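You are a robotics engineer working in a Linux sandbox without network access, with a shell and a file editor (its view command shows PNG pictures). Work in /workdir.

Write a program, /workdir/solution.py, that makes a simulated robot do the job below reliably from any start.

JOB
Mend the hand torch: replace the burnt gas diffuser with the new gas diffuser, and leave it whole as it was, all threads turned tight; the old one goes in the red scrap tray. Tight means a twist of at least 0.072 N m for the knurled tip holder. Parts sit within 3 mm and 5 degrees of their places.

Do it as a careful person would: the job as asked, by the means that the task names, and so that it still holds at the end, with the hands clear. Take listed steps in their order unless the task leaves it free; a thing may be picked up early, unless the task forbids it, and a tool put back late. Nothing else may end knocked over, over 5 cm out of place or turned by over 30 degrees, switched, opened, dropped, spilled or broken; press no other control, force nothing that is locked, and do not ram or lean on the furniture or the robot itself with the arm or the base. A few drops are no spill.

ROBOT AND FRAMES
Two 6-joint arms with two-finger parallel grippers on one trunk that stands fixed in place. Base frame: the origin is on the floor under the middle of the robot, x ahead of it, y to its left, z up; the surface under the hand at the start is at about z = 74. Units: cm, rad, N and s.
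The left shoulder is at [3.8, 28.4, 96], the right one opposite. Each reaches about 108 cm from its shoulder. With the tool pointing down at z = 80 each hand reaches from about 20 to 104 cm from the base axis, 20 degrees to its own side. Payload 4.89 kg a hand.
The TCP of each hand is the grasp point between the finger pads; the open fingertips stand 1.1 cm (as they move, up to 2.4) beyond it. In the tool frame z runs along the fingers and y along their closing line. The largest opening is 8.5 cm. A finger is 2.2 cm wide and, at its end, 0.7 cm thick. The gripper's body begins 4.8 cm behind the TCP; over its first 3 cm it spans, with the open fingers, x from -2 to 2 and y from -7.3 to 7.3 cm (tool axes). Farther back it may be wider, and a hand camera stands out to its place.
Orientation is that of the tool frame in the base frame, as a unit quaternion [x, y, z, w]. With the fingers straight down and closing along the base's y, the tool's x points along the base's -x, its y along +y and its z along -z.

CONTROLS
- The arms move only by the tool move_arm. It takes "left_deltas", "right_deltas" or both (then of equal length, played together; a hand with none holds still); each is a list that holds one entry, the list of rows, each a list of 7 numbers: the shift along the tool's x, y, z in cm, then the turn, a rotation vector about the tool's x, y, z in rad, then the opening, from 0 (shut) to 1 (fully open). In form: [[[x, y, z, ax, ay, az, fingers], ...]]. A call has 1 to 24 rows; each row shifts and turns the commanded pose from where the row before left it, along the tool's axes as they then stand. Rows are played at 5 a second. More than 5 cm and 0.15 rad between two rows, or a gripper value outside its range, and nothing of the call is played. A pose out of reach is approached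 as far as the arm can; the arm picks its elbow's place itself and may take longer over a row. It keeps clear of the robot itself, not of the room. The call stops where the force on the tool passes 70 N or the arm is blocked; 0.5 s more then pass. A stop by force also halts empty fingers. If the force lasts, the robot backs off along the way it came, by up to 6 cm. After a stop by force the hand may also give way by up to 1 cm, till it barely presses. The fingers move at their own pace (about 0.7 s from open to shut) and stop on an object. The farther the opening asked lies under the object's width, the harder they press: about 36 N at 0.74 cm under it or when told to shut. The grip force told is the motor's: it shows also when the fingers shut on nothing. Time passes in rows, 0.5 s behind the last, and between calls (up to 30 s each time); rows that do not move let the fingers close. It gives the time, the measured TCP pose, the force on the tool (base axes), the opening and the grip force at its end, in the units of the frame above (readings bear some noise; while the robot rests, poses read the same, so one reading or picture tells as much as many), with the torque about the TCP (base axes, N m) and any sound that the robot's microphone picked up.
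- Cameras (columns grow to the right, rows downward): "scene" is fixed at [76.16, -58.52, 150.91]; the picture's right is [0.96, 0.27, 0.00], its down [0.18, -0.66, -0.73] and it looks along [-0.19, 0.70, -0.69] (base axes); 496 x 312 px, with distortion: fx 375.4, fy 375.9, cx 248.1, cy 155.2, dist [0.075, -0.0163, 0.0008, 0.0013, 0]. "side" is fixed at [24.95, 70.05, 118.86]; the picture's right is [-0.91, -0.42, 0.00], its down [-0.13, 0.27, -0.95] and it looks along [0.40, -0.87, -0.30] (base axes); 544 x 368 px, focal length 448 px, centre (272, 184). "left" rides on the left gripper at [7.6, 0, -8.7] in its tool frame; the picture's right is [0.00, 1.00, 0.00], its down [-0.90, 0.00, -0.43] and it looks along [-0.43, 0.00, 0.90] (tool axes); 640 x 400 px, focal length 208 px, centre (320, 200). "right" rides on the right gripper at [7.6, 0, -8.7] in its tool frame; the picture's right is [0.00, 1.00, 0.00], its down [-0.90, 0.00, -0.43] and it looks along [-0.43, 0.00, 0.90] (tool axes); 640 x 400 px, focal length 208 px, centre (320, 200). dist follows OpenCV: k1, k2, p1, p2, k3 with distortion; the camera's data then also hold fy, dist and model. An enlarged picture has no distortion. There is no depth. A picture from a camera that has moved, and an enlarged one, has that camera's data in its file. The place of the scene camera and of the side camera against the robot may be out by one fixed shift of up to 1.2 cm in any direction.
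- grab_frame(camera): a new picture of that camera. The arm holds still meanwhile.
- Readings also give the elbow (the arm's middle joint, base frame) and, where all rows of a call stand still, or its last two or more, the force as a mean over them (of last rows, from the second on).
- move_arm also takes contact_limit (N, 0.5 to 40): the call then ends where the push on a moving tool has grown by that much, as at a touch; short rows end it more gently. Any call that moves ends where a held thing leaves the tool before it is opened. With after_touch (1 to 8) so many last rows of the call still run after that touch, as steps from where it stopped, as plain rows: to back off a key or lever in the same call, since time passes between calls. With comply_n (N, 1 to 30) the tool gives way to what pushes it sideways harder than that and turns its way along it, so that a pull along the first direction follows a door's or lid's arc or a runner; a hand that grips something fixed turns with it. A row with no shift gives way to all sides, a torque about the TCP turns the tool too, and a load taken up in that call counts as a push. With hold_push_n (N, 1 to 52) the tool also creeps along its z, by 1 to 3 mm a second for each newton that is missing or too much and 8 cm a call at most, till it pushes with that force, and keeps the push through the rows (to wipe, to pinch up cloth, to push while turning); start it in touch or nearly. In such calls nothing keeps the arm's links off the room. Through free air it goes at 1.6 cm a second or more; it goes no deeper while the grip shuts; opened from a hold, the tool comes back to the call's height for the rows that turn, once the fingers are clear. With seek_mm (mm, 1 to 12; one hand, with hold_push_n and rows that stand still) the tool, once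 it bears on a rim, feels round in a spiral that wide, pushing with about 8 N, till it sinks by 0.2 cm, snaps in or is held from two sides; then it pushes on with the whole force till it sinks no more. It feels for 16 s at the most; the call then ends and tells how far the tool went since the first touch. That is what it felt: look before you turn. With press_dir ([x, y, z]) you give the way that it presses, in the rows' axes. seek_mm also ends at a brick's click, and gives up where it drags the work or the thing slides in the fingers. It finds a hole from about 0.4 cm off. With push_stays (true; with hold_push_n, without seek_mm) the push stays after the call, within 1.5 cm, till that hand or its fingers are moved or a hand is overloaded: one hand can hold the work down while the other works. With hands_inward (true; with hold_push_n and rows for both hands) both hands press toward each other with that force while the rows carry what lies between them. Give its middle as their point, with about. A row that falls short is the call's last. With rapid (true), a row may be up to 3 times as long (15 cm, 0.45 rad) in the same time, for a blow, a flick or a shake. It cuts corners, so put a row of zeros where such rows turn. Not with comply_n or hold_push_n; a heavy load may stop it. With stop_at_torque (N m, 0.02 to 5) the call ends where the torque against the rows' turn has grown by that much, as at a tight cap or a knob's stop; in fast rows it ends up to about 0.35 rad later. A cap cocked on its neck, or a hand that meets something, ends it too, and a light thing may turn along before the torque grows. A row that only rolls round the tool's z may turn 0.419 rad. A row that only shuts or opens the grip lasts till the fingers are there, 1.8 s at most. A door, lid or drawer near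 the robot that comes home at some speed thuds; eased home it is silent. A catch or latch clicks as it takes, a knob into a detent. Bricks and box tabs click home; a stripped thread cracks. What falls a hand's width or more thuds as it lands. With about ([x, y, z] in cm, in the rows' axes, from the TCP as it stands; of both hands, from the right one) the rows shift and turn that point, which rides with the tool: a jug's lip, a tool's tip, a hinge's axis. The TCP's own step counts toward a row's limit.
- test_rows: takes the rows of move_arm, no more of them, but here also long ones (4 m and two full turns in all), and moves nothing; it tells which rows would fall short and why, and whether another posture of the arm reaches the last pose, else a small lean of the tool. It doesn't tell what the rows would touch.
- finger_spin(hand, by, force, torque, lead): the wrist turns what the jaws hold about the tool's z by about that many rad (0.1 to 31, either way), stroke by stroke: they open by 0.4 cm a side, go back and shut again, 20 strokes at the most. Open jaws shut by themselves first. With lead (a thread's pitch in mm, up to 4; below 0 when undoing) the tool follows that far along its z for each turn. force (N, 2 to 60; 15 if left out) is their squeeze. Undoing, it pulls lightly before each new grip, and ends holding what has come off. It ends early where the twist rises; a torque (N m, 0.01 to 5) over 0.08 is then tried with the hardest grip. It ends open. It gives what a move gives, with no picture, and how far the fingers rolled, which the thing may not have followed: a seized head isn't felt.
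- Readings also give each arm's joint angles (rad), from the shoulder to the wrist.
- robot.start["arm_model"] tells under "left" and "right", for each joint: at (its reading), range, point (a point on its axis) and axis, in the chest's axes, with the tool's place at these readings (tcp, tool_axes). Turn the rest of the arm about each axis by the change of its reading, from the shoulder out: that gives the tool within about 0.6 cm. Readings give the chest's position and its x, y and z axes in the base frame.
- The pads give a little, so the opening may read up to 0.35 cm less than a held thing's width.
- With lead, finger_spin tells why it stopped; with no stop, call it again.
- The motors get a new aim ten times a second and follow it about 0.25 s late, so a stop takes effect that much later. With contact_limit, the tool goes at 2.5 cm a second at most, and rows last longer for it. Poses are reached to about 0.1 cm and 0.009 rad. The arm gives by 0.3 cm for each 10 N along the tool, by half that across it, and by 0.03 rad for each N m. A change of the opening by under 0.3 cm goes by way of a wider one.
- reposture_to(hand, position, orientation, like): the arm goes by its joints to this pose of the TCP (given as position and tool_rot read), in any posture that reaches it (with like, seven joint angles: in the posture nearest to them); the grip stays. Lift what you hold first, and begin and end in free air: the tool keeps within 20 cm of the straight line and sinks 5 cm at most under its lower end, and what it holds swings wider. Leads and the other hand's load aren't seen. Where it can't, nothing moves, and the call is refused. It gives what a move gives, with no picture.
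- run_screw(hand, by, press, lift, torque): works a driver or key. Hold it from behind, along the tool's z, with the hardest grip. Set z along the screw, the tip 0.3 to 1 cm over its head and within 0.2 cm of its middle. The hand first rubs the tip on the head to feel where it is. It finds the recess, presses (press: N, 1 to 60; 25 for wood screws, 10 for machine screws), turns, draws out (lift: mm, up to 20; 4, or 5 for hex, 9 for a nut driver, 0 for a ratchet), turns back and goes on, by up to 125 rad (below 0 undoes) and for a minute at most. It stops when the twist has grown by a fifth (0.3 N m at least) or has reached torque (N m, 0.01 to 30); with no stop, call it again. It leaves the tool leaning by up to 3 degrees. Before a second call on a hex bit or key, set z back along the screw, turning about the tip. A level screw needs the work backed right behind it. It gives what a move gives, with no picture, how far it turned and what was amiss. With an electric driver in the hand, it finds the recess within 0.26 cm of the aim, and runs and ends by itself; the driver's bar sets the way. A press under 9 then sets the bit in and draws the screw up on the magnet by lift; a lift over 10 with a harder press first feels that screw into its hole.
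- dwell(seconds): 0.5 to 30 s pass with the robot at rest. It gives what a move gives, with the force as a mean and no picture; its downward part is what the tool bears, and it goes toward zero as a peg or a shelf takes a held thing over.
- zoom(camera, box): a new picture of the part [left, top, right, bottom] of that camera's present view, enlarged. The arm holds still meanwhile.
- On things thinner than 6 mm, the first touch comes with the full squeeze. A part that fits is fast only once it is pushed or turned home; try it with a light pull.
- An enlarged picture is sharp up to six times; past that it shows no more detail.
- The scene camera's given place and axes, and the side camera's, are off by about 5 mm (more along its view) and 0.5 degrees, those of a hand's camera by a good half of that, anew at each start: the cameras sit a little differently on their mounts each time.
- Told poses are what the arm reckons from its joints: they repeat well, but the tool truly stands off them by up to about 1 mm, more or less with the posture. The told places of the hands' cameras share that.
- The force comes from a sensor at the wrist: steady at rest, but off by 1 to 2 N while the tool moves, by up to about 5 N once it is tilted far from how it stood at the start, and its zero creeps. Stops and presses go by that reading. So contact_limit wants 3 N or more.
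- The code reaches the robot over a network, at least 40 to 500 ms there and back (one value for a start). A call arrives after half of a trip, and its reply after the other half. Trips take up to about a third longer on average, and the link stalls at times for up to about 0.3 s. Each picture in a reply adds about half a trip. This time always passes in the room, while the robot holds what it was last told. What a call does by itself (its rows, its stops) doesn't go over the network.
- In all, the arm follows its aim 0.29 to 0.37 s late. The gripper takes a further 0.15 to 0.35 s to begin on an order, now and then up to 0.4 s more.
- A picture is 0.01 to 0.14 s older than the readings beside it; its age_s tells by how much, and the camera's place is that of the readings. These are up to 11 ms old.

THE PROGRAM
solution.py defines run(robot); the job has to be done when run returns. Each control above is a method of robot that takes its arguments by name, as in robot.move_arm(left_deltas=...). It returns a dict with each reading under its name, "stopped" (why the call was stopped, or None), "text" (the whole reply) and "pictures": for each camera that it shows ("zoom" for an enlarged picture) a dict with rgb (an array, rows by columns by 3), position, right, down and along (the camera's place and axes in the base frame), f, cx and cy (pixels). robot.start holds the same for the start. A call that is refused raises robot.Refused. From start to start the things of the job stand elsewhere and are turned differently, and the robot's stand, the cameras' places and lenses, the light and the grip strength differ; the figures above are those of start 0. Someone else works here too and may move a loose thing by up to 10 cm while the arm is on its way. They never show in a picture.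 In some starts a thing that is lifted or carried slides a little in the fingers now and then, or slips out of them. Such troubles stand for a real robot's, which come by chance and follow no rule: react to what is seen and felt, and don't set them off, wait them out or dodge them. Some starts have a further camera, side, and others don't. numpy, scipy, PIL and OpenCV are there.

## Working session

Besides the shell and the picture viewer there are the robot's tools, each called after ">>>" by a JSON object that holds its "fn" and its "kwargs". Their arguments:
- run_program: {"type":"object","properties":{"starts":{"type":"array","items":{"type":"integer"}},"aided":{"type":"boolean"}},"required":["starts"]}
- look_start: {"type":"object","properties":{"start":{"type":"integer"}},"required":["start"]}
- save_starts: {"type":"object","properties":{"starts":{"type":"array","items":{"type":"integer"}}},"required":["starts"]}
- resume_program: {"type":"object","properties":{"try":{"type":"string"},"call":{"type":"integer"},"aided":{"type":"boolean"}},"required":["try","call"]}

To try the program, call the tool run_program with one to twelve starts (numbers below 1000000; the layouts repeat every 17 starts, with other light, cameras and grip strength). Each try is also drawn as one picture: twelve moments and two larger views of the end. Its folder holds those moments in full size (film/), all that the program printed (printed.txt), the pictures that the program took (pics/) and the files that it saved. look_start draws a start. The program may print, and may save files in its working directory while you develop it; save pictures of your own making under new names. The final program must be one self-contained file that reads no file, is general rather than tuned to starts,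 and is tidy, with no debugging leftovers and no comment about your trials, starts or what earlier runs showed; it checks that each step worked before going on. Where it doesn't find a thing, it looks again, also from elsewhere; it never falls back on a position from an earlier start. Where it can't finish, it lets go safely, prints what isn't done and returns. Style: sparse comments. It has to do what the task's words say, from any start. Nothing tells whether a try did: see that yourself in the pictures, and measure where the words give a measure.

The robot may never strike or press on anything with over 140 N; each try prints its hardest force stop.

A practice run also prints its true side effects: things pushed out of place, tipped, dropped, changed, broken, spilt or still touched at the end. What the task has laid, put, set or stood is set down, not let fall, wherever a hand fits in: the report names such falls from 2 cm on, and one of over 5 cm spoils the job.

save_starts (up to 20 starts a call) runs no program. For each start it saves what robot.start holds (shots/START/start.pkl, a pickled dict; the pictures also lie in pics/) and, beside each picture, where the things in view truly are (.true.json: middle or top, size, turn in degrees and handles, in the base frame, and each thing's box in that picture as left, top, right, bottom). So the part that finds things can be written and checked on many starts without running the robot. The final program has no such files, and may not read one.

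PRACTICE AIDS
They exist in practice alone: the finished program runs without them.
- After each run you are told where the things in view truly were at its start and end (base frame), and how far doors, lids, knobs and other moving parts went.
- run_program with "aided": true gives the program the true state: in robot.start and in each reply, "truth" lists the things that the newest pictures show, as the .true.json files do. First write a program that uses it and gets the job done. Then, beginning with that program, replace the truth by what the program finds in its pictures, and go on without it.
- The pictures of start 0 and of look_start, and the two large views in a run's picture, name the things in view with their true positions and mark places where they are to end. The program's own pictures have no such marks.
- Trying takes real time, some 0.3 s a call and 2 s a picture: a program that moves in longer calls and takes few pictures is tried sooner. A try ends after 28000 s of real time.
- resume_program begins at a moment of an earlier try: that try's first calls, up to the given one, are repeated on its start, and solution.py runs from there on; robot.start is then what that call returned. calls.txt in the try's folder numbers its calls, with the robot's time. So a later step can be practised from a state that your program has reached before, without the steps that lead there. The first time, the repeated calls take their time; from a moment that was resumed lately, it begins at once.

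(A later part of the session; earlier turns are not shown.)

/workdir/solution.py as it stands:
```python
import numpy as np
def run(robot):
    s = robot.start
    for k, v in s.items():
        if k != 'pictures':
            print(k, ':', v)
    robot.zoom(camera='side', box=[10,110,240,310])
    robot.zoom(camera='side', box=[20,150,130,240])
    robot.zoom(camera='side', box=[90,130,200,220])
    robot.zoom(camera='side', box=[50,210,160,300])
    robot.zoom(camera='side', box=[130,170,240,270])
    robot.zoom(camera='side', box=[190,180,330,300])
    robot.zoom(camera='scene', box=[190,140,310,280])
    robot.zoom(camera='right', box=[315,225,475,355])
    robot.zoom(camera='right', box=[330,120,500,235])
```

View /tmp/m_scene.png

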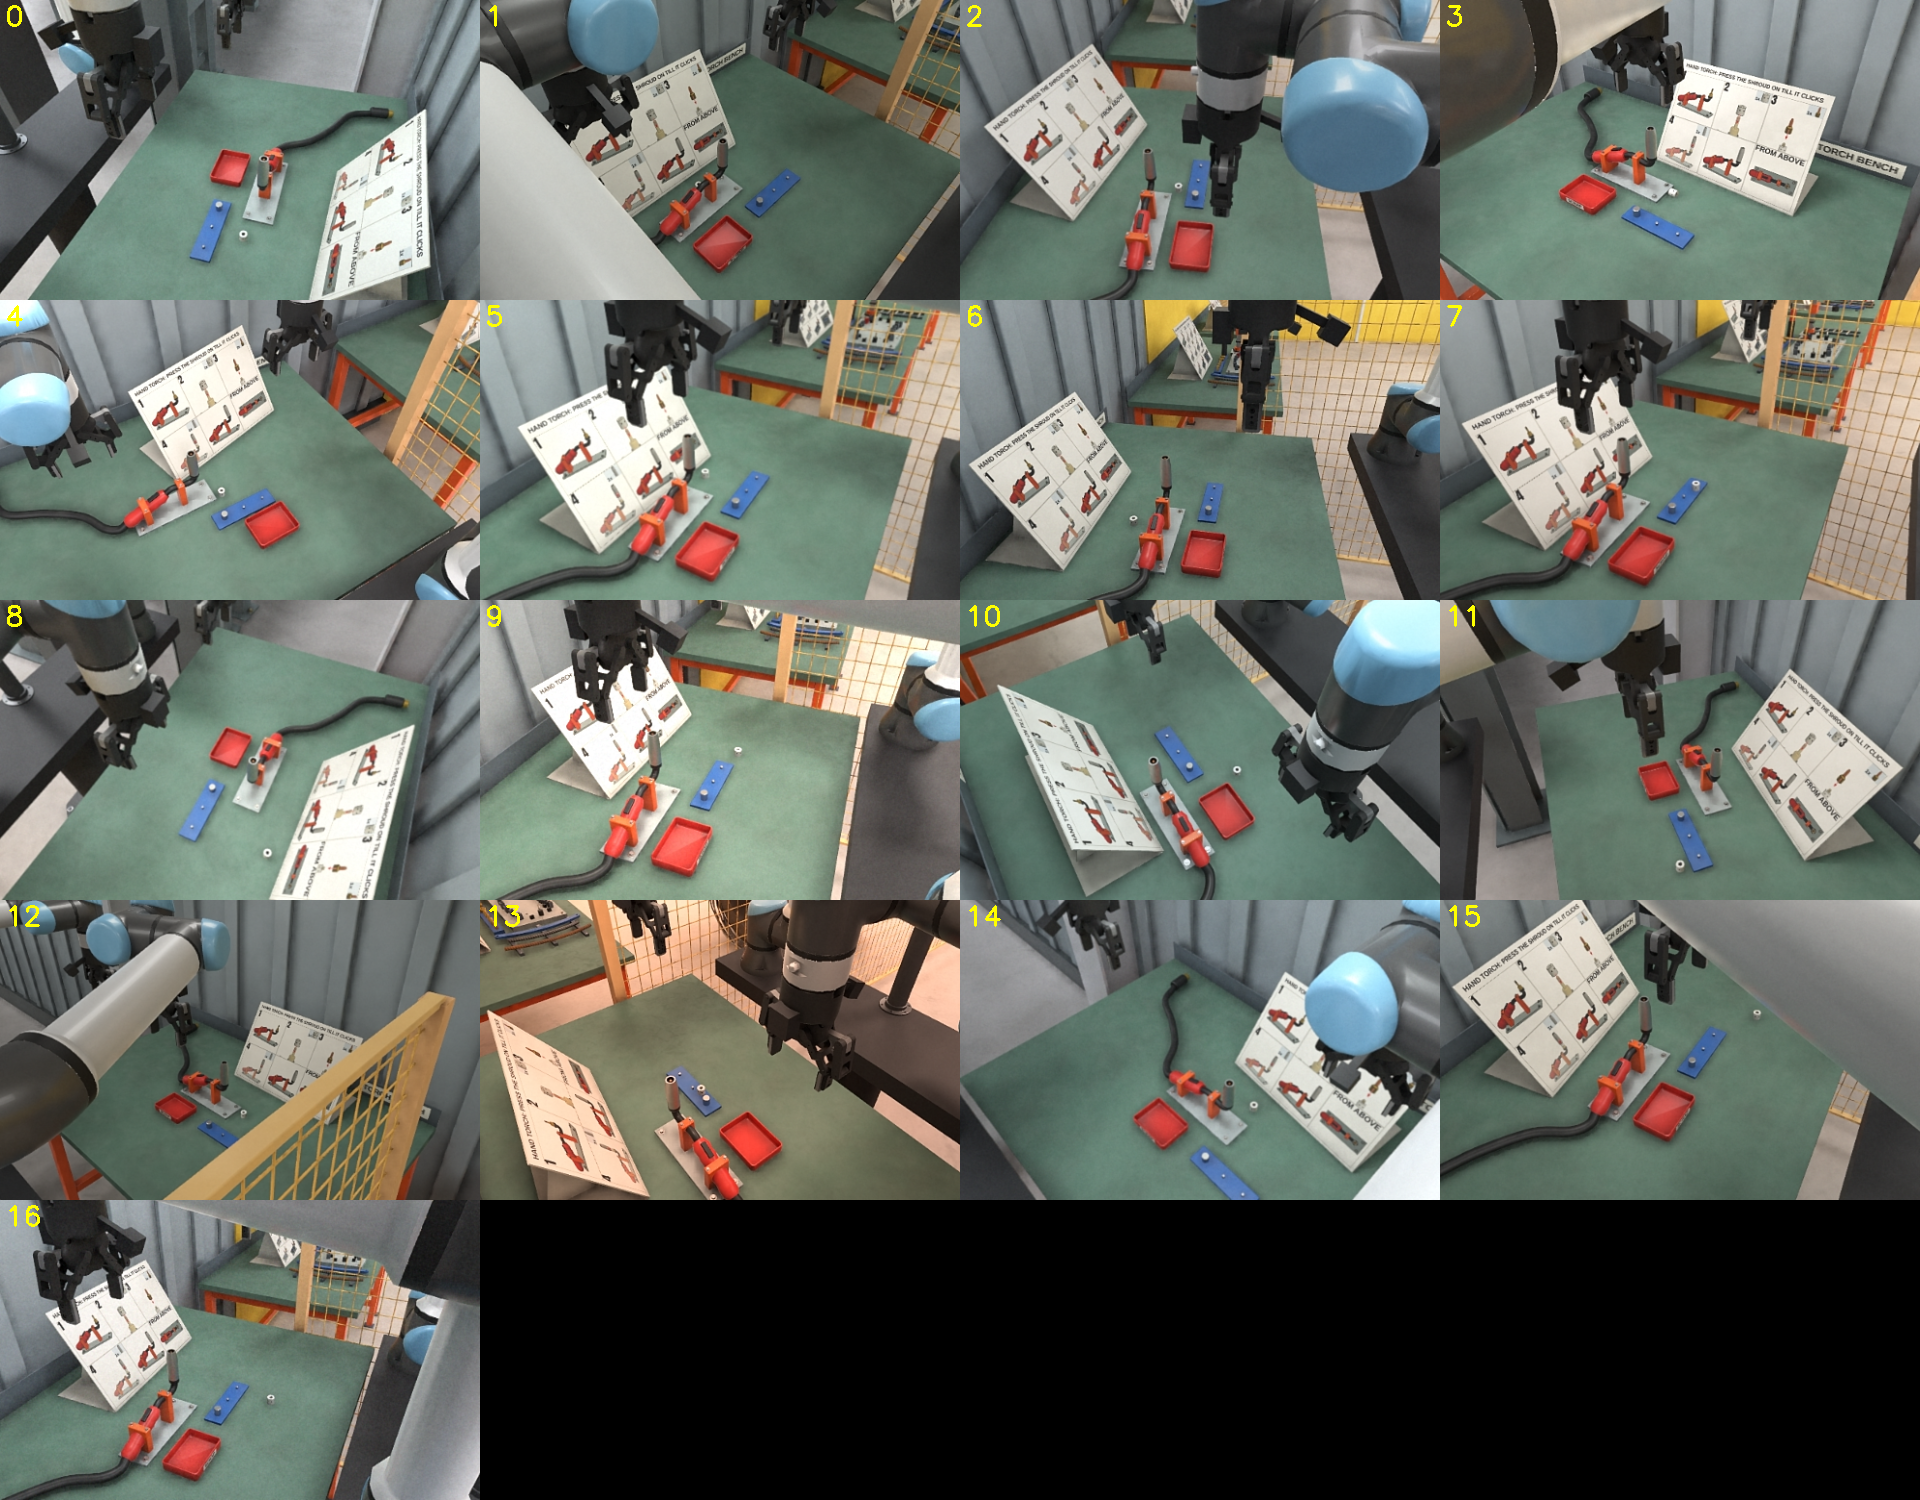

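View /tmp/m_right.png

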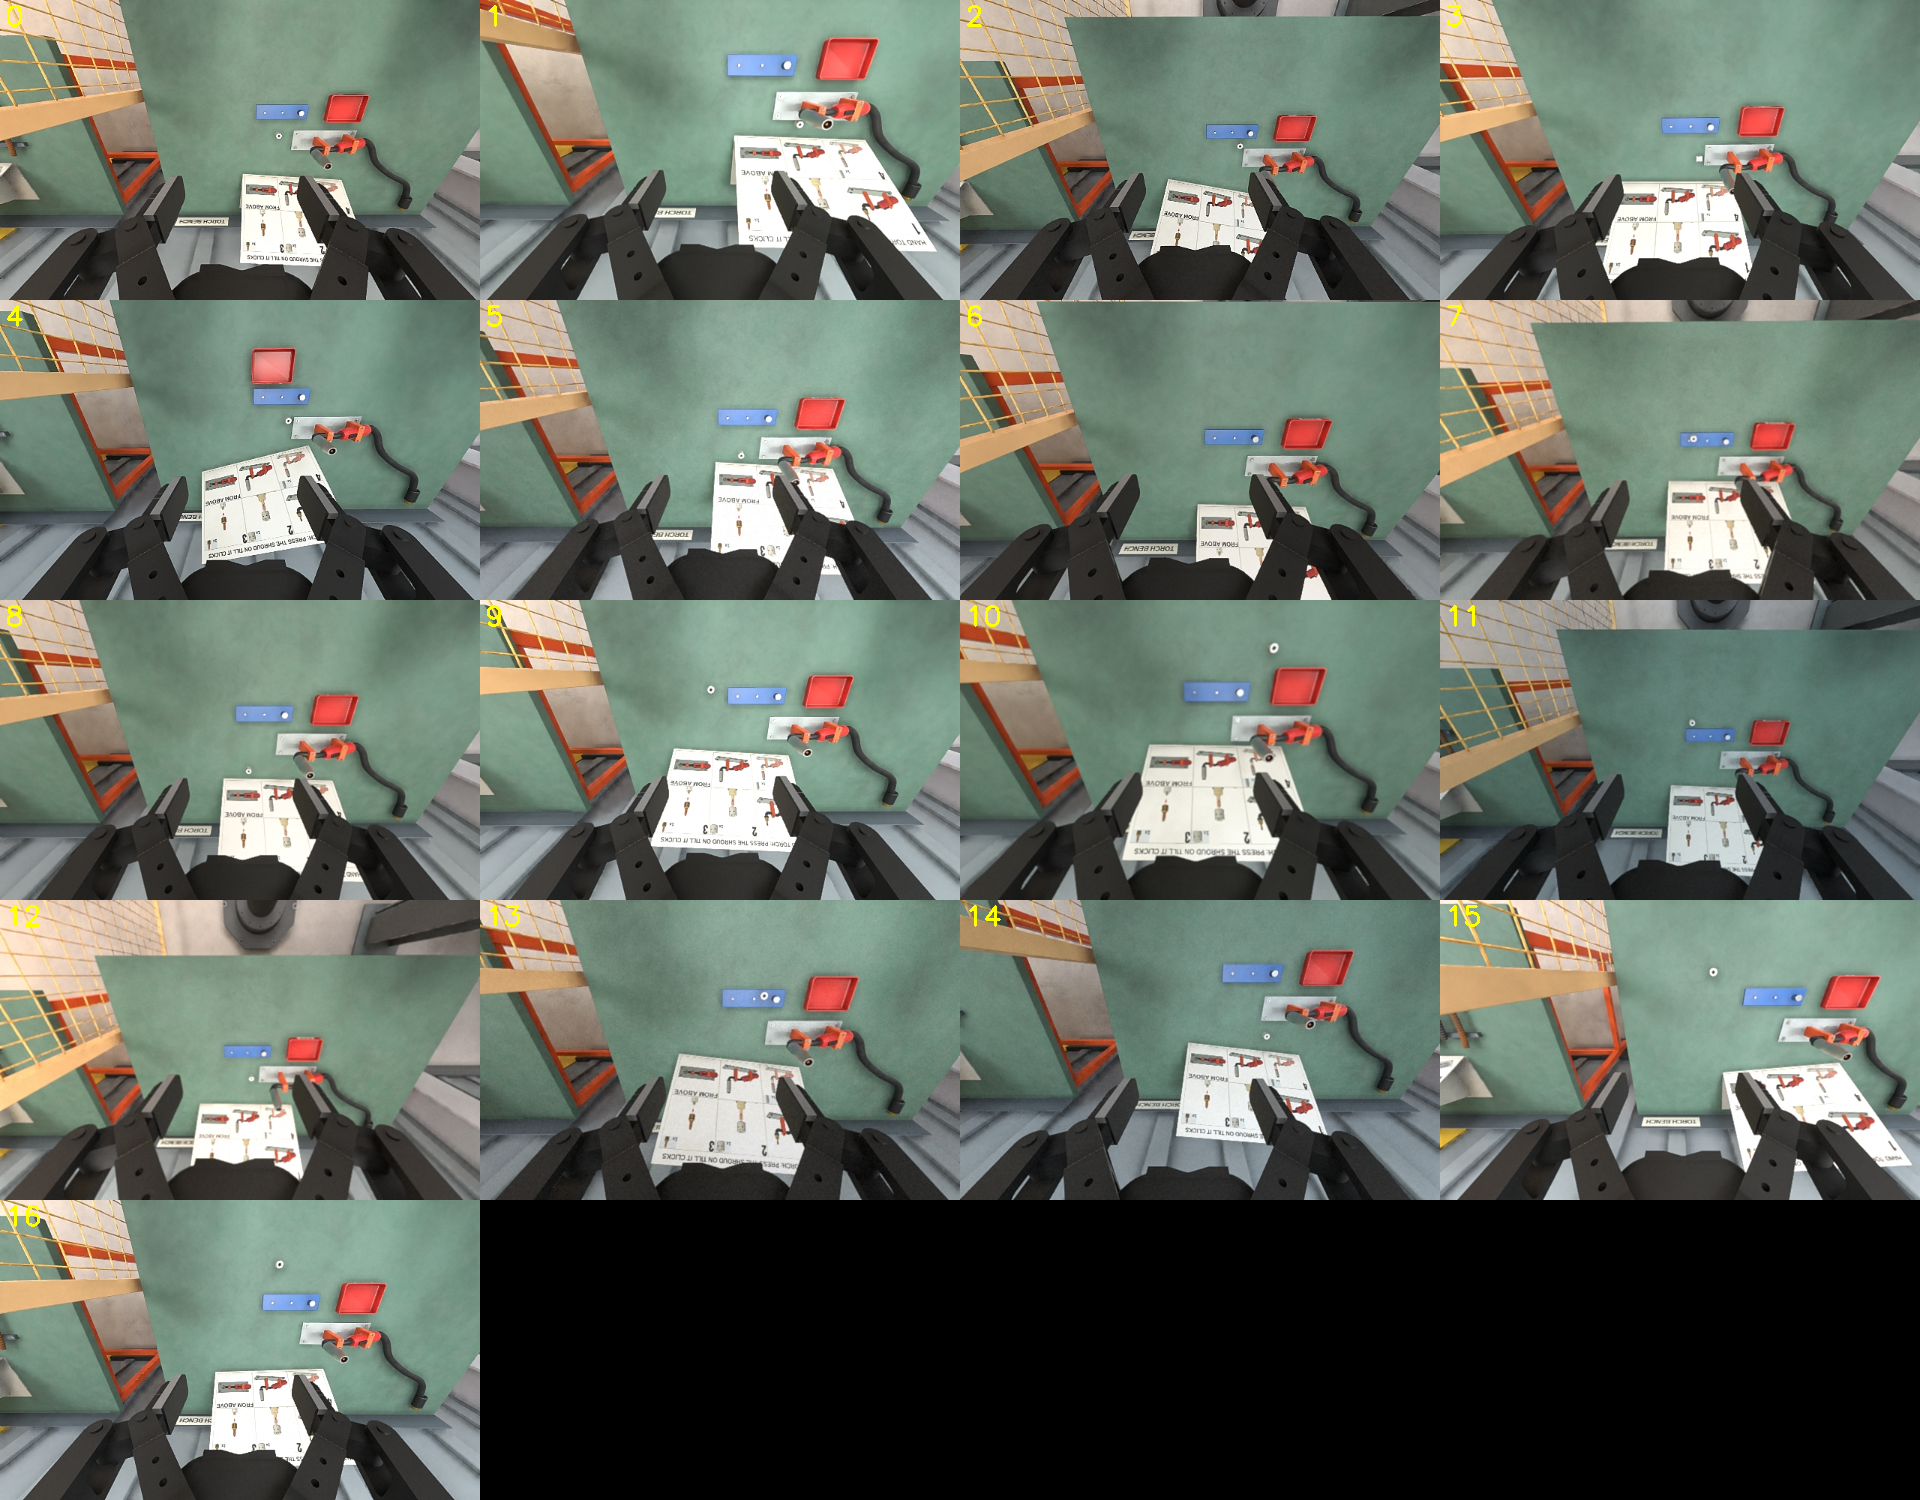

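```bash
cd /workdir; cat > /tmp/a.py <<'EOF'
import pickle, json, numpy as np, cv2, glob
tiles=[]
for s in range(17):
    d = pickle.load(open(f'shots/{s}/start.pkl','rb'))
    row=[]
    for cam in ['right','left','scene','side']:
        j = json.load(open(f'shots/{s}/pics/000_{cam}.true.json'))
        im = np.zeros((160,160,3),np.uint8)
        for t in j['things']:
            if t['name']=='new gas diffuser':
                if not row or True: last=t
                b=t['box']; cx=(b[0]+b[2])/2; cy=(b[1]+b[3])/2
                im=cv2.getRectSubPix(np.ascontiguousarray(d['pictures'][cam]['rgb'][:,:,::-1]),(40,40),(cx,cy))
                im=cv2.resize(im,(160,160),interpolation=cv2.INTER_CUBIC)
        cv2.putText(im,f'{s}{cam}',(2,14),0,0.5,(0,255,255),1)
        row.append(im)
    print(s,last)
    tiles.append(np.hstack(row))
tiles.append(np.zeros_like(tiles[0]))
cv2.imwrite('/tmp/m.png',np.hstack([np.vstack(tiles[:6]),np.vstack(tiles[6:12]),np.vstack(tiles[12:])]))
EOF
python3 /tmp/a.py
```

```text
0 {'name': 'new gas diffuser', 'centre': [63.3, -9.5, 75.0], 'size': [2.0, 2.0, 2.0], 'yaw': -172.0, 'tilt': 0, 'foot_top_z': [74.0, 76.0], 'box': [262, 253, 272, 265]}Traceback (most recent call last):
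  File "/tmp/a.py", line 12, in <module>
    b=t['box']; cx=(b[0]+b[2])/2; cy=(b[1]+b[3])/2
      ~^^^^^^^
KeyError: 'box'
```

View /tmp/m.png

```text
The path /tmp/m.png does not exist. Please provide a valid path.
```

```bash
cd /workdir; sed -i "s/if t\['name'\]=='new gas diffuser':/if t['name']=='new gas diffuser' and 'box' in t:/" /tmp/a.py; python3 /tmp/a.py; cat shots/1/pics/000_right.true.json
```

```text
0 {'name': 'new gas diffuser', 'centre': [63.3, -9.5, 75.0], 'size': [2.0, 2.0, 2.0], 'yaw': -172.0, 'tilt': 0, 'foot_top_z': [74.0, 76.0], 'box': [262, 253, 272, 265]}
1 {'name': 'new gas diffuser', 'centre': [65.5, -1.0, 75.0], 'size': [2.0, 2.0, 2.0], 'yaw': 8.0, 'tilt': 0, 'foot_top_z': [74.0, 76.0], 'box': [222, 189, 228, 196]}
2 {'name': 'new gas diffuser', 'centre': [65.0, -10.9, 75.0], 'size': [2.0, 2.0, 2.0], 'yaw': -100.0, 'tilt': 0, 'foot_top_z': [74.0, 76.0], 'box': [263, 236, 268, 244]}
3 {'name': 'new gas diffuser', 'centre': [71.7, -10.8, 74.9], 'size': [2.0, 2.0, 2.0], 'yaw': -179.0, 'tilt': 90, 'foot_top_z': [73.6, 76.2], 'box': [190, 266, 198, 278]}
4 {'name': 'new gas diffuser', 'centre': [57.5, -6.1, 75.0], 'size': [2.0, 2.0, 2.0], 'yaw': -170.0, 'tilt': 0, 'foot_top_z': [74.0, 76.0], 'box': [198, 310, 209, 324]}
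5 {'name': 'new gas diffuser', 'centre': [67.6, -15.2, 75.0], 'size': [2.0, 2.0, 2.0], 'yaw': -165.0, 'tilt': 0, 'foot_top_z': [74.0, 76.0], 'box': [176, 264, 185, 276]}
6 {'name': 'new gas diffuser', 'centre': [78.8, -1.4, 75.0], 'size': [2.0, 2.0, 2.0], 'yaw': 164.0, 'tilt': 0, 'foot_top_z': [74.0, 76.0], 'box': [328, 253, 336, 264]}
7 {'name': 'new gas diffuser', 'centre': [63.9, -13.6, 75.8], 'size': [2.0, 2.0, 2.0], 'yaw': 28.0, 'tilt': 0, 'foot_top_z': [74.8, 76.8], 'box': [275, 220, 281, 228]}
8 {'name': 'new gas diffuser', 'centre': [80.6, -13.4, 75.0], 'size': [2.0, 2.0, 2.0], 'yaw': -159.0, 'tilt': 0, 'foot_top_z': [74.0, 76.0], 'box': [204, 226, 212, 237]}
9 {'name': 'new gas diffuser', 'centre': [48.1, -23.1, 75.0], 'size': [2.0, 2.0, 2.0], 'yaw': 2.0, 'tilt': 0, 'foot_top_z': [74.0, 76.0], 'box': [237, 286, 248, 300]}
10 {'name': 'new gas diffuser', 'centre': [45.0, -0.8, 75.0], 'size': [2.0, 2.0, 2.0], 'yaw': -167.0, 'tilt': 0, 'foot_top_z': [74.0, 76.0], 'box': [298, 223, 306, 232]}
11 {'name': 'new gas diffuser', 'centre': [60.0, -15.9, 75.0], 'size': [2.0, 2.0, 2.0], 'yaw': 90.0, 'tilt': 0, 'foot_top_z': [74.0, 76.0], 'box': [302, 245, 311, 256]}
12 {'name': 'new gas diffuser', 'centre': [76.9, -7.2, 75.0], 'size': [2.0, 2.0, 2.0], 'yaw': 116.0, 'tilt': 0, 'foot_top_z': [74.0, 76.0], 'box': [230, 247, 239, 259]}
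13 {'name': 'new gas diffuser', 'centre': [54.0, -11.5, 75.8], 'size': [2.0, 2.0, 2.0], 'yaw': 93.0, 'tilt': 0, 'foot_top_z': [74.8, 76.8], 'box': [258, 243, 268, 256]}
14 {'name': 'new gas diffuser', 'centre': [69.7, -6.4, 75.0], 'size': [2.0, 2.0, 2.0], 'yaw': 33.0, 'tilt': 0, 'foot_top_z': [74.0, 76.0], 'box': [202, 227, 210, 238]}
15 {'name': 'new gas diffuser', 'centre': [48.3, -38.0, 75.0], 'size': [2.0, 2.0, 2.0], 'yaw': 174.0, 'tilt': 0, 'foot_top_z': [74.0, 76.0], 'box': [204, 319, 217, 336]}
16 {'name': 'new gas diffuser', 'centre': [39.4, -14.0, 75.0], 'size': [2.0, 2.0, 2.0], 'yaw': -146.0, 'tilt': 0, 'foot_top_z': [74.0, 76.0], 'box': [226, 228, 234, 239]}
{"time_s": 0.0, "things": [{"name": "new gas diffuser", "centre": [65.5, -1.0, 75.0], "size": [2.0, 2.0, 2.0], "yaw": 8.0, "tilt": 0, "foot_top_z": [74.0, 76.0], "box": [419, 160, 431, 171]}, {"name": "gas shroud", "centre": [60.5, -5.0, 89.2], "size": [2.8, 2.8, 8.0], "yaw": -90.0, "tilt": 0, "foot_top_z": [85.2, 93.2], "box": [427, 145, 471, 173]}, {"name": "red scrap tray", "top": [48.7, 7.0, 74.4], "size": [11.4, 8.4], "yaw": -90.0}, {"name": "leaflet", "centre": [79.8, 0.4, 87.3], "size": [42.0, 19.3, 26.5], "yaw": -92.0, "tilt": 0, "foot_top_z": [74.0, 100.5], "box": [334, 181, 609, 335]}]}
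```

View /tmp/m.png

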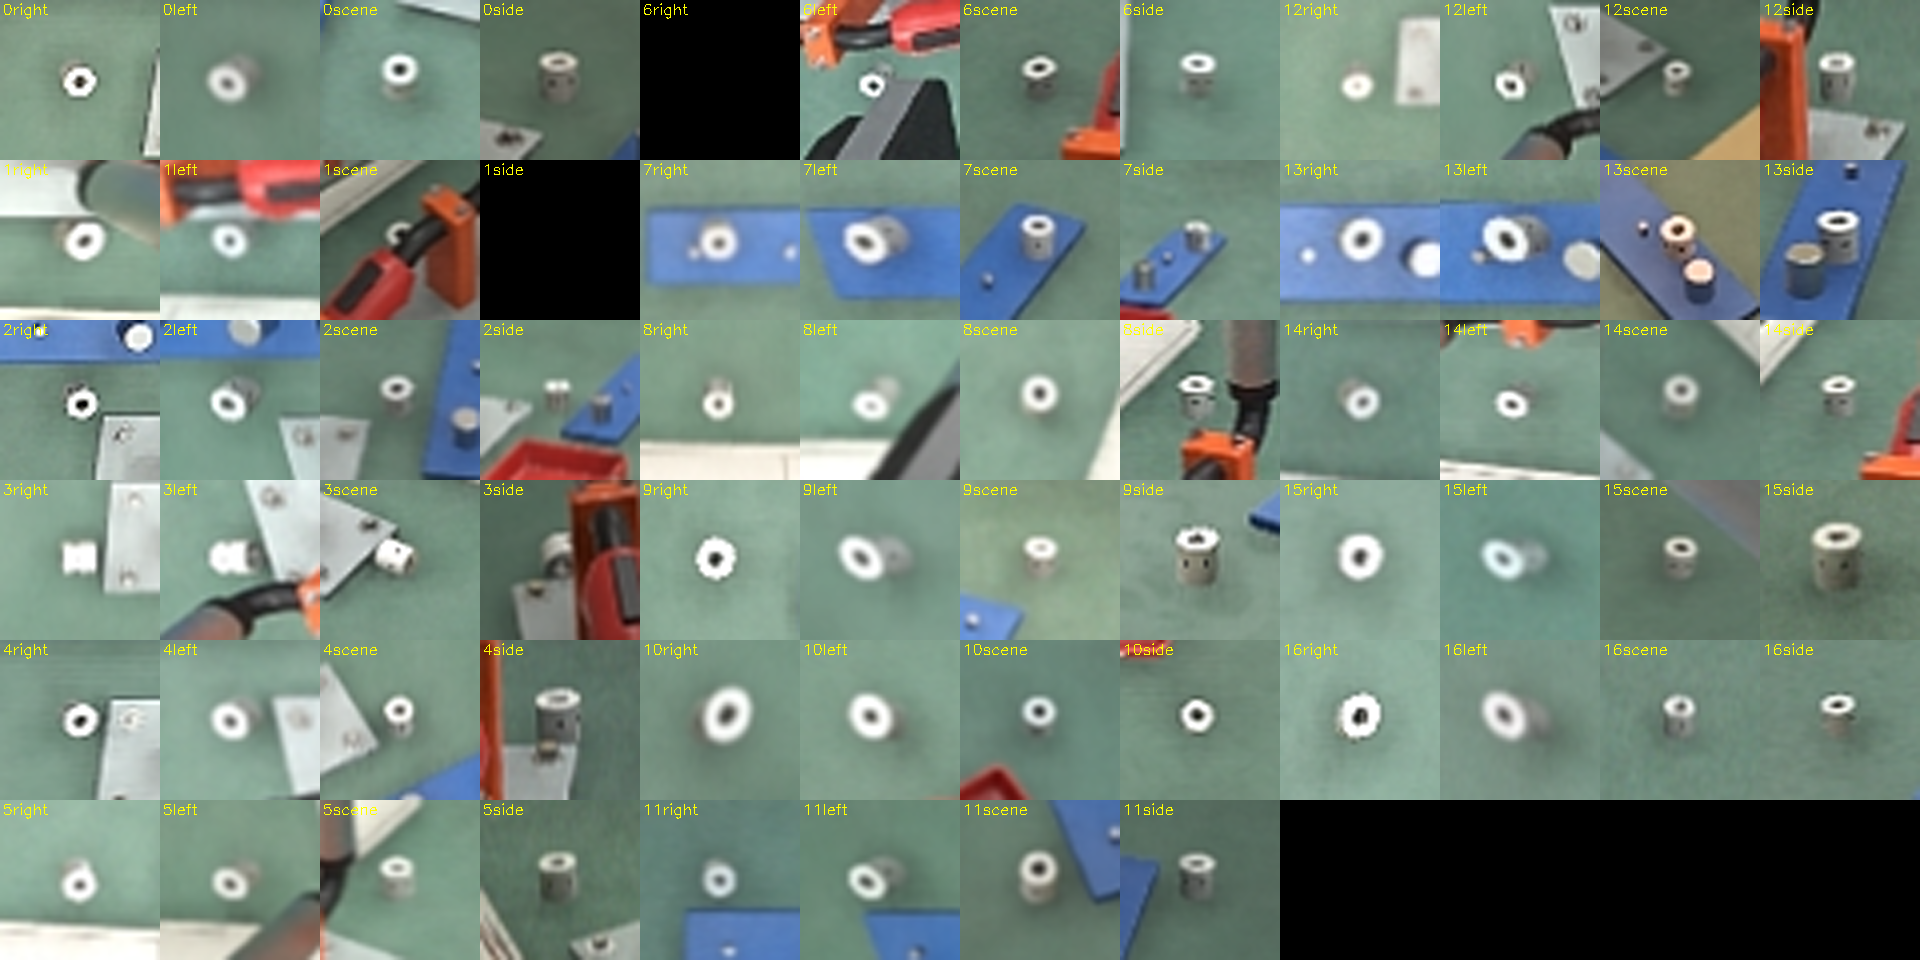

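```bash
mkdir -p /workdir/dev; cd /workdir/dev; cat > ex_base.py <<'EOF'
import numpy as np, cv2, pickle
from scipy.spatial.transform import Rotation as Rot
np.set_printoptions(precision=3, suppress=True, linewidth=200)
DOWN = np.diag([-1., 1., -1.])
def rz(a): return Rot.from_rotvec([0,0,a]).as_matrix()
def down(yaw=0., pitch=0.): return rz(yaw) @ DOWN @ Rot.from_rotvec([0,pitch,0]).as_matrix()
def project(c, P):
    d = np.asarray(P, float) - c['position']
    z = d @ np.array(c['along'])
    return np.stack([c['cx'] + c['f']*(d@np.array(c['right']))/z, c['cy'] + c['f']*(d@np.array(c['down']))/z], -1)
class Arm:
    def __init__(s, robot, side):
        s.r=robot; s.side=side; s.last=robot.start
        s.g=min(1., s.last[side+'_opening']/8.5)
    def get(s,k): return np.array(s.last[s.side+'_'+k])
    @property
    def p(s): return s.get('position')
    @property
    def R(s): return Rot.from_quat(s.get('tool_rot')).as_matrix()
    def show(s, tag=''):
        extra=[l for l in s.last['text'].split('\n') if not l.startswith(('left_','right_','chest','time_s','truth'))]
        print(tag, 't',s.last['time_s'],'p',s.p,'rv',Rot.from_matrix(s.R@DOWN.T).as_rotvec(),'F',s.get('ft_force'),'M',s.get('moment'),'o',s.get('opening'),'g',s.get('grasp_force'),s.last['stopped'], extra)
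    def rows(s, rows, **kw):
        s.last=s.r.move_arm(**{s.side+'_deltas':[[[float(v) for v in r] for r in rows]]}, **kw)
        s.g=rows[-1][6]
        return s.last
    def go(s, p=None, R=None, g=None, step=3.0, turn=0.14, still=0, **kw):
        p=s.p if p is None else np.array(p,float); R=s.R if R is None else R; g=s.g if g is None else g
        p0,R0=s.p,s.R
        rv=Rot.from_matrix(R0.T@R).as_rotvec()
        n=int(max(1,np.ceil(np.linalg.norm(p-p0)/step),np.ceil(np.linalg.norm(rv)/turn)))
        rows=[]
        for i in range(n):
            Ri=R0@Rot.from_rotvec(rv*i/n).as_matrix()
            rows.append([*(Ri.T@(p-p0)/n),*(rv/n),g])
        rows+= [[0]*6+[g]]*still
        for i in range(0,len(rows),24):
            s.rows(rows[i:i+24],**kw)
            if s.last['stopped']: break
        return s.last
    def grip(s,g,n=1): return s.rows([[0]*6+[g]]*n)
    def dwell(s,t=0.5):
        s.last=s.r.dwell(seconds=t)
    def cam(s):
        R=s.R
        return dict(position=s.p+R@[7.65,0,-8.68],right=R@[0,1,0],down=R@[-.9025,0,-.4307],along=R@[-.4307,0,.9025],f=208.4,cx=320,cy=200)
    def zoom(s,P,w=160):
        u,v=project(s.cam(),P); h=w*400/640
        l=int(np.clip(u-w/2,0,640-w)); t=int(np.clip(v-h/2,0,400-h))
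        return s.r.zoom(camera=s.side,box=[l,t,l+int(w),t+int(h)])
def truth(rep):
    return {t['name']:t for t in rep.get('truth',[])}
EOF
cat > e1.py <<'EOF'
def run(robot):
    a=Arm(robot,'right')
    T=truth(robot.start); S=np.array(T['gas shroud']['centre'])
    x,y=S[:2]
    r=a.go([x,y,104],down()); a.show('above'); print(list(r), list(r['pictures']))
    a.go([x,y,104],down()); a.show('above')
    z=a.zoom([x,y,91]); print(list(z), {k:v for k,v in z['pictures']['zoom'].items() if k!='rgb'}, z['text'])
    a.go([x,y,96],down()); a.show('above')
    a.zoom([x,y,91])
    a.go([x,y,90.5],down(),g=0.6); a.show('at')
    a.grip(0.0); a.show('grip'); a.dwell(); a.show('dwell')
    robot.grab_frame(camera='right')
    for i in range(6):
        a.rows([[0,0,-0.15,0,0,0,0]]*2+[[0]*7]*2); a.show('pull')
    a.go([x,y,102],down(),step=1); a.show('up')
    r=robot.grab_frame(camera='right'); print(r['truth'])
    r=robot.zoom(camera='side',box=[190,130,280,260]); print(r['truth'])
    a.zoom([x,y,92])
EOF
cat ex_base.py e1.py > ../solution.py
```

```text
(no output)
```

>>> {"fn": "run_program", "kwargs": {"starts": [0], "aided": true}}

```text
start 0: the program ran to its end; ended at 23 s after 19 calls; force stops 0; side effects: wt shroud is still touched; picture: runs/003_start0/film.png
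truly, at the start (base frame, cm): new gas diffuser middle [63.3, -9.5, 75.0], turned -172.0 degrees; gas shroud middle [65.5, 0.0, 89.2], turned -90.0 degrees; red scrap tray top [53.7, 12.0, 74.4], turned -90.0 degrees; scrap tray middle [53.7, 12.0, 75.2], turned -90.0 degrees
truly, at the end (base frame, cm): new gas diffuser middle [63.3, -9.5, 75.0], turned -172.0 degrees; knurled tip holder middle [65.5, 0.0, 90.9], turned -90.0 degrees; gas shroud middle [65.4, 0.1, 100.7], turned -90.0 degrees; burnt gas diffuser middle [65.5, 0.0, 87.8], turned -90.0 degrees; red scrap tray top [53.7, 12.0, 74.4], turned -90.0 degrees; scrap tray middle [53.7, 12.0, 75.2], turned -90.0 degrees; leaflet middle [91.7, -2.2, 87.3], turned -94.0 degrees
-2.4 -1.6] M [-0.14 -0.09  0.  ] o 2.76 g 36.0 None ["right joints allow a turn about the tool's z of: [2.618, -3.491]"]
pull t 17.8 p [65.52  0.01 91.98] rv [ 0.     0.002 -0.002] F [-0.2  0.  -1.3] M [-0.01 -0.04 -0.01] o 2.76 g 35.8 None ["right joints allow a turn about the tool's z of: [2.618, -3.491]"]
pull t 19.4 p [65.54  0.02 92.3 ] rv [ 0.     0.002 -0.002] F [ 0.2 -0.1 -0.9] M [0.03 0.01 0.  ] o 2.76 g 35.4 None ["right joints allow a turn about the tool's z of: [2.618, -3.491]"]
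up t 22.2 p [ 65.48   0.03 101.98] rv [ 0.     0.002 -0.002] F [ 0.1 -0.7 -1. ] M [ 0.09  0.03 -0.01] o 2.76 g 35.6 None ["right joints allow a turn about the tool's z of: [2.618, -3.491]"]
[{'name': 'new gas diffuser', 'centre': [63.3, -9.5, 75.0], 'size': [2.0, 2.0, 2.0], 'yaw': -172.0, 'tilt': 0, 'foot_top_z': [74.0, 76.0]}, {'name': 'knurled tip holder', 'centre': [65.5, 0.0, 90.9], 'size': [1.6, 1.6, 4.2], 'yaw': -90.0, 'tilt': 0, 'foot_top_z': [88.8, 93.0]}, {'name': 'gas shroud', 'centre': [65.4, 0.1, 100.7], 'size': [2.8, 2.8, 8.0], 'yaw': -90.0, 'tilt': 0, 'foot_top_z': [96.7, 104.7]}, {'name': 'burnt gas diffuser', 'centre': [65.5, 0.0, 87.8], 'size': [2.0, 2.0, 2.0], 'yaw': -90.0, 'tilt': 0, 'foot_top_z': [86.8, 88.8]}, {'name': 'red scrap tray', 'top': [53.7, 12.0, 74.4], 'size': [11.4, 8.4], 'yaw': -90.0}, {'name': 'scrap tray', 'centre': [53.7, 12.0, 75.2], 'size': [12.0, 9.0, 2.5], 'yaw': -90.0, 'tilt': 0, 'foot_top_z': [74.0, 76.5]}, {'name': 'leaflet', 'centre': [91.7, -2.2, 87.3], 'size': [42.0, 19.3, 26.5], 'yaw': -94.0, 'tilt': 0, 'foot_top_z': [74.0, 100.5]}]
[{'name': 'new gas diffuser', 'centre': [63.3, -9.5, 75.0], 'size': [2.0, 2.0, 2.0], 'yaw': -172.0, 'tilt': 0, 'foot_top_z': [74.0, 76.0]}, {'name': 'knurled tip holder', 'centre': [65.5, 0.0, 90.9], 'size': [1.6, 1.6, 4.2], 'yaw': -90.0, 'tilt': 0, 'foot_top_z': [88.8, 93.0]}, {'name': 'gas shroud', 'centre': [65.4, 0.1, 100.7], 'size': [2.8, 2.8, 8.0], 'yaw': -90.0, 'tilt': 0, 'foot_top_z': [96.7, 104.7]}, {'name': 'burnt gas diffuser', 'centre': [65.5, 0.0, 87.8], 'size': [2.0, 2.0, 2.0], 'yaw': -90.0, 'tilt': 0, 'foot_top_z': [86.8, 88.8]}, {'name': 'red scrap tray', 'top': [53.7, 12.0, 74.4], 'size': [11.4, 8.4], 'yaw': -90.0}, {'name': 'scrap tray', 'centre': [53.7, 12.0, 75.2], 'size': [12.0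, 9.0, 2.5], 'yaw': -90.0, 'tilt': 0, 'foot_top_z': [74.0, 76.5]}, {'name': 'leaflet', 'centre': [91.7, -2.2, 87.3], 'size': [42.0, 19.3, 26.5], 'yaw': -94.0, 'tilt': 0, 'foot_top_z': [74.0, 100.5]}]
```

```bash
cd /workdir; cut -c1-330 runs/003_start0/printed.txt | head -22; ls runs/003_start0/pics | grep png | tr '\n' ' '
cat > dev/mont.py <<'EOF'
import sys, cv2, numpy as np, os
def mont(files, out='/tmp/m.png', cols=3, w=640):
    h=w*400//640; ims=[]
    for f in files:
        im=cv2.imread(f) if isinstance(f,str) else f
        s=min(w/im.shape[1],h/im.shape[0]); im=cv2.resize(im,None,fx=s,fy=s,interpolation=cv2.INTER_AREA if s<1 else cv2.INTER_CUBIC)
        t=np.zeros((h,w,3),np.uint8); t[:im.shape[0],:im.shape[1]]=im[:h,:w]
        if isinstance(f,str): cv2.putText(t,os.path.basename(f)[:-4],(3,16),0,0.55,(0,255,255),1)
        ims.append(t)
    while len(ims)%cols: ims.append(np.zeros_like(ims[0]))
    cv2.imwrite(out,np.vstack([np.hstack(ims[i:i+cols]) for i in range(0,len(ims),cols)]))
if __name__=='__main__':
    mont(sys.argv[3:],cols=int(sys.argv[1]),w=int(sys.argv[2]))
EOF
python3 dev/mont.py 3 640 $(ls runs/003_start0/pics/*.png | grep -v 000_)
```

```text
above t 3.0 p [ 65.51   0.06 104.02] rv [-0.002  0.002 -0.002] F [-0.2  0.   0.1] M [-0.01 -0.05  0.01] o 8.53 g 0.0 None ["right joints allow a turn about the tool's z of: [2.618, -3.491]"]
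['stopped', 'text', 'time_s', 'left_position', 'left_tool_rot', 'left_ft_force', 'left_moment', 'left_opening', 'left_grasp_force', 'left_joint angles', 'left_elbow', 'right_position', 'right_tool_rot', 'right_ft_force', 'right_moment', 'right_opening', 'right_grasp_force', 'right_joint angles', 'right_elbow', "right joints allo
above t 3.9 p [ 65.51   0.06 104.01] rv [ 0.     0.    -0.002] F [-0.2  0.1 -0.1] M [-0.02 -0.04  0.01] o 8.53 g 0.1 None ["right joints allow a turn about the tool's z of: [2.618, -3.491]"]
['stopped', 'text', '4.00 times; it has an f, cx and cy of its own', 'truth', 'pictures'] {'position': array([ 57.83,   0.04, 112.68]), 'right': array([ 0.001,  1.   , -0.   ]), 'down': array([ 0.902, -0.001,  0.431]), 'along': array([ 0.431, -0.001, -0.902]), 'f': 833.4, 'cx': 324.0, 'cy': 292.0, 'age_s': 0.032} 4.00 times; it 
above t 5.6 p [65.5  -0.05 96.  ] rv [ 0.    -0.004  0.006] F [-0.1 -0.1  0.2] M [ 0.01 -0.03  0.01] o 8.53 g 0.0 None ["right joints allow a turn about the tool's z of: [2.618, -3.491]"]
at t 7.0 p [65.51  0.07 90.53] rv [-0.002  0.002 -0.002] F [0.  0.2 0.5] M [-0.04 -0.01  0.  ] o 5.12 g 0.1 None ["right joints allow a turn about the tool's z of: [2.618, -3.491]"]
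grip t 8.6 p [65.55 -0.05 90.55] rv [-0.002  0.002 -0.002] F [-0.6 -3.5  0.4] M [ 0.02 -0.02  0.01] o 2.76 g 35.8 None ["right joints allow a turn about the tool's z of: [2.618, -3.491]"]
dwell t 9.7 p [65.55 -0.05 90.55] rv [-0.002  0.002 -0.002] F [-0.6 -3.6  0.7] M [ 0.02 -0.01  0.01] o 2.76 g 35.6 None []
pull t 11.5 p [65.55 -0.05 90.55] rv [-0.002  0.002 -0.002] F [ 1.4 -2.5 -6.1] M [ 0.05 -0.08  0.  ] o 2.76 g 35.6 None ["right joints allow a turn about the tool's z of: [2.618, -3.491]"]
pull t 13.1 p [65.53  0.01 91.14] rv [-0.002  0.    -0.002] F [ 0.3 -1.6 -0.6] M [ 0.   -0.03 -0.02] o 2.76 g 35.3 None ["right joints allow a turn about the tool's z of: [2.618, -3.491]", 'heard: pop']
pull t 14.7 p [65.5   0.01 91.35] rv [ 0.     0.002 -0.002] F [ 0.4 -0.4 -0.9] M [-0.01  0.02 -0.01] o 2.76 g 35.7 None ["right joints allow a turn about the tool's z of: [2.618, -3.491]"]
pull t 16.3 p [65.54  0.03 91.68] rv [-0.006  0.    -0.002] F [ 0.5 -2.4 -1.6] M [-0.14 -0.09  0.  ] o 2.76 g 36.0 None ["right joints allow a turn about the tool's z of: [2.618, -3.491]"]
pull t 17.8 p [65.52  0.01 91.98] rv [ 0.     0.002 -0.002] F [-0.2  0.  -1.3] M [-0.01 -0.04 -0.01] o 2.76 g 35.8 None ["right joints allow a turn about the tool's z of: [2.618, -3.491]"]
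pull t 19.4 p [65.54  0.02 92.3 ] rv [ 0.     0.002 -0.002] F [ 0.2 -0.1 -0.9] M [0.03 0.01 0.  ] o 2.76 g 35.4 None ["right joints allow a turn about the tool's z of: [2.618, -3.491]"]
up t 22.2 p [ 65.48   0.03 101.98] rv [ 0.     0.002 -0.002] F [ 0.1 -0.7 -1. ] M [ 0.09  0.03 -0.01] o 2.76 g 35.6 None ["right joints allow a turn about the tool's z of: [2.618, -3.491]"]
[{'name': 'new gas diffuser', 'centre': [63.3, -9.5, 75.0], 'size': [2.0, 2.0, 2.0], 'yaw': -172.0, 'tilt': 0, 'foot_top_z': [74.0, 76.0]}, {'name': 'knurled tip holder', 'centre': [65.5, 0.0, 90.9], 'size': [1.6, 1.6, 4.2], 'yaw': -90.0, 'tilt': 0, 'foot_top_z': [88.8, 93.0]}, {'name': 'gas shroud', 'centre': [65.4, 0.1, 100.7]
[{'name': 'new gas diffuser', 'centre': [63.3, -9.5, 75.0], 'size': [2.0, 2.0, 2.0], 'yaw': -172.0, 'tilt': 0, 'foot_top_z': [74.0, 76.0]}, {'name': 'knurled tip holder', 'centre': [65.5, 0.0, 90.9], 'size': [1.6, 1.6, 4.2], 'yaw': -90.0, 'tilt': 0, 'foot_top_z': [88.8, 93.0]}, {'name': 'gas shroud', 'centre': [65.4, 0.1, 100.7]
000_left.png 000_right.png 000_scene.png 000_side.png 003_zoom.png 006_zoom.png 010_right.png 020_right.png 021_zoom.png 022_zoom.png 
```

View /tmp/m.png

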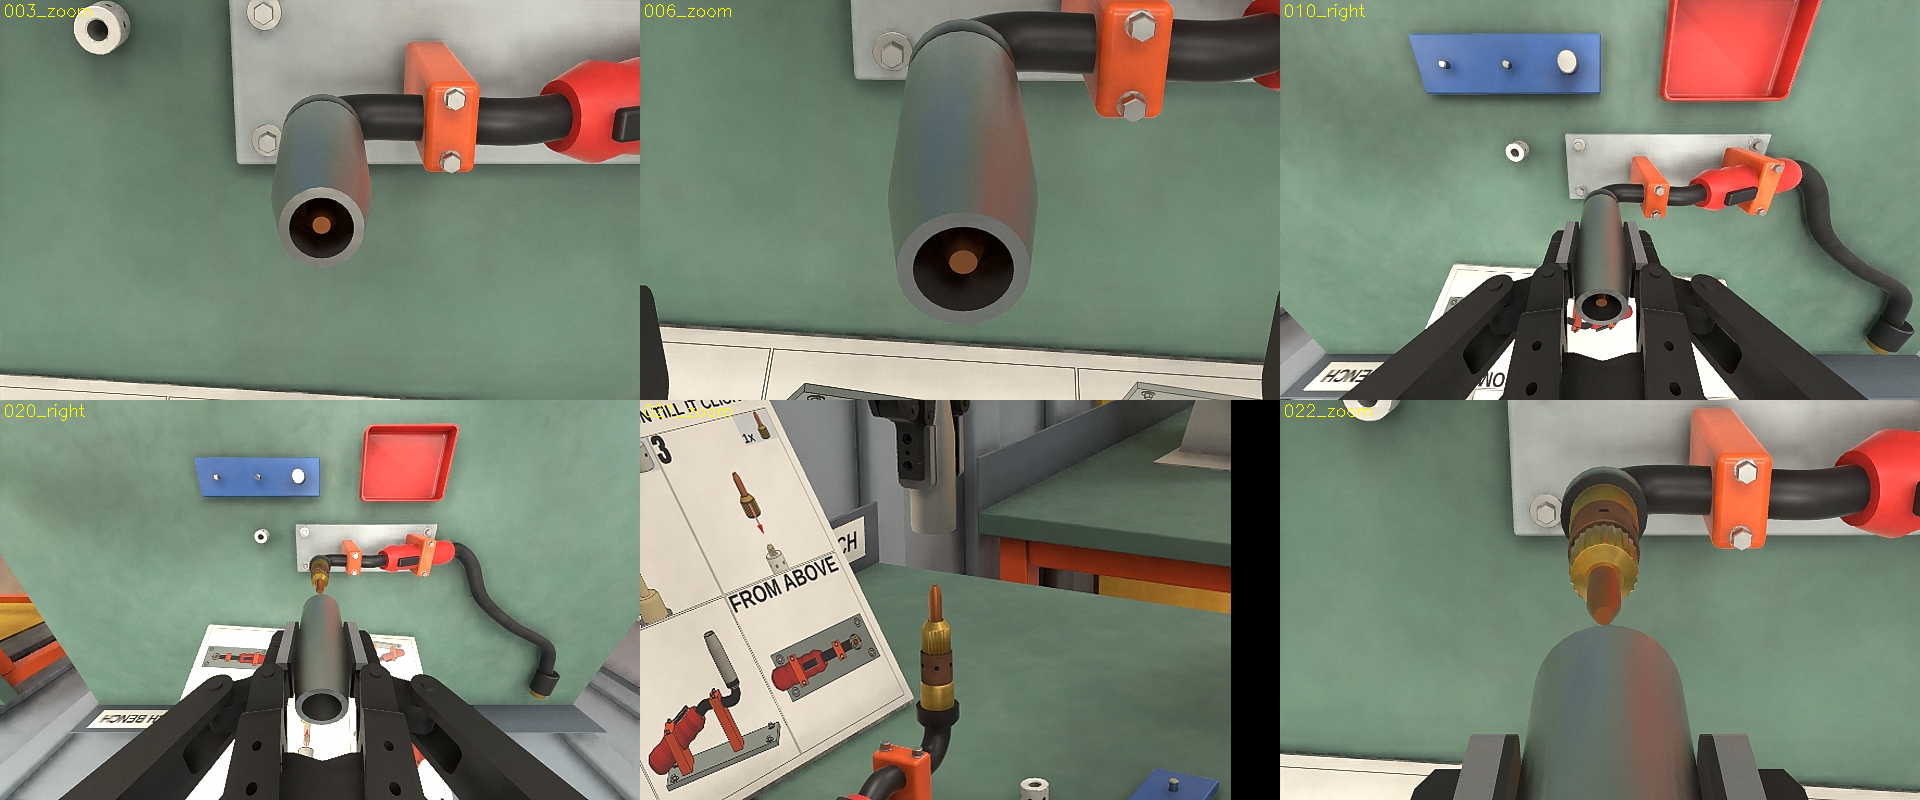

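```bash
cd /workdir; cat > dev/tri.py <<'EOF'
import json, numpy as np
def cam(f): 
    c=json.load(open(f)); return {k:np.array(v) if isinstance(v,list) else v for k,v in c.items()}
def ray(c,u,v):
    d=c['along']+c['right']*(u-c['cx'])/c['f']+c['down']*(v-c['cy'])/c['f']; return d/np.linalg.norm(d)
def tri(obs):
    A=np.zeros((3,3));b=np.zeros(3)
    for c,u,v in obs:
        d=ray(c,u,v);M=np.eye(3)-np.outer(d,d);A+=M;b+=M@c['position']
    return np.linalg.solve(A,b)
def onz(c,u,v,z):
    d=ray(c,u,v); return c['position']+d*(z-c['position'][2])/d[2]
EOF
cd dev; python3 -c "
from tri import *
np.set_printoptions(precision=2,suppress=True)
a=cam('../runs/002_start0/pics/009_zoom.json');b=cam('../runs/003_start0/pics/010_right.json');s=cam('../runs/002_start0/pics/006_zoom.json')
print(tri([(a,275,109),(b,286,62)]),tri([(a,186,105),(b,226,64)]),tri([(a,105,105),(b,161,64)]),tri([(a,170,213),(b,235,152)]))
print(tri([(a,275,109),(s,368,283)]),tri([(a,186,105),(s,402,262)]),tri([(a,105,105),(s,433,226)]),tri([(a,170,213),(s,294,229)]))
print([onz(a,u,v,74.8) for u,v in [(64,68),(310,68),(300,135),(63,135)]])
print([onz(a,u,v,74.6) for u,v in [(238,186),(532,186),(225,278)]])
"
```

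```text
[54.7  -3.08 77.24] [54.68 -9.05 75.74] [ 54.66 -15.07  76.  ] [62.93 -9.46 76.25]
[54.72 -2.69 76.24] [54.74 -8.83 74.79] [ 54.72 -14.89  74.78] [63.09 -9.27 75.35]
[array([ 52.17, -18.04,  74.8 ]), array([52.18, -0.02, 74.8 ]), array([57.15,  0.16, 74.8 ]), array([ 57.14, -17.9 ,  74.8 ])]
[array([61.27, -3.9 , 74.6 ]), array([61.29, 19.29, 74.6 ]), array([69.32, -3.81, 74.6 ])]
```

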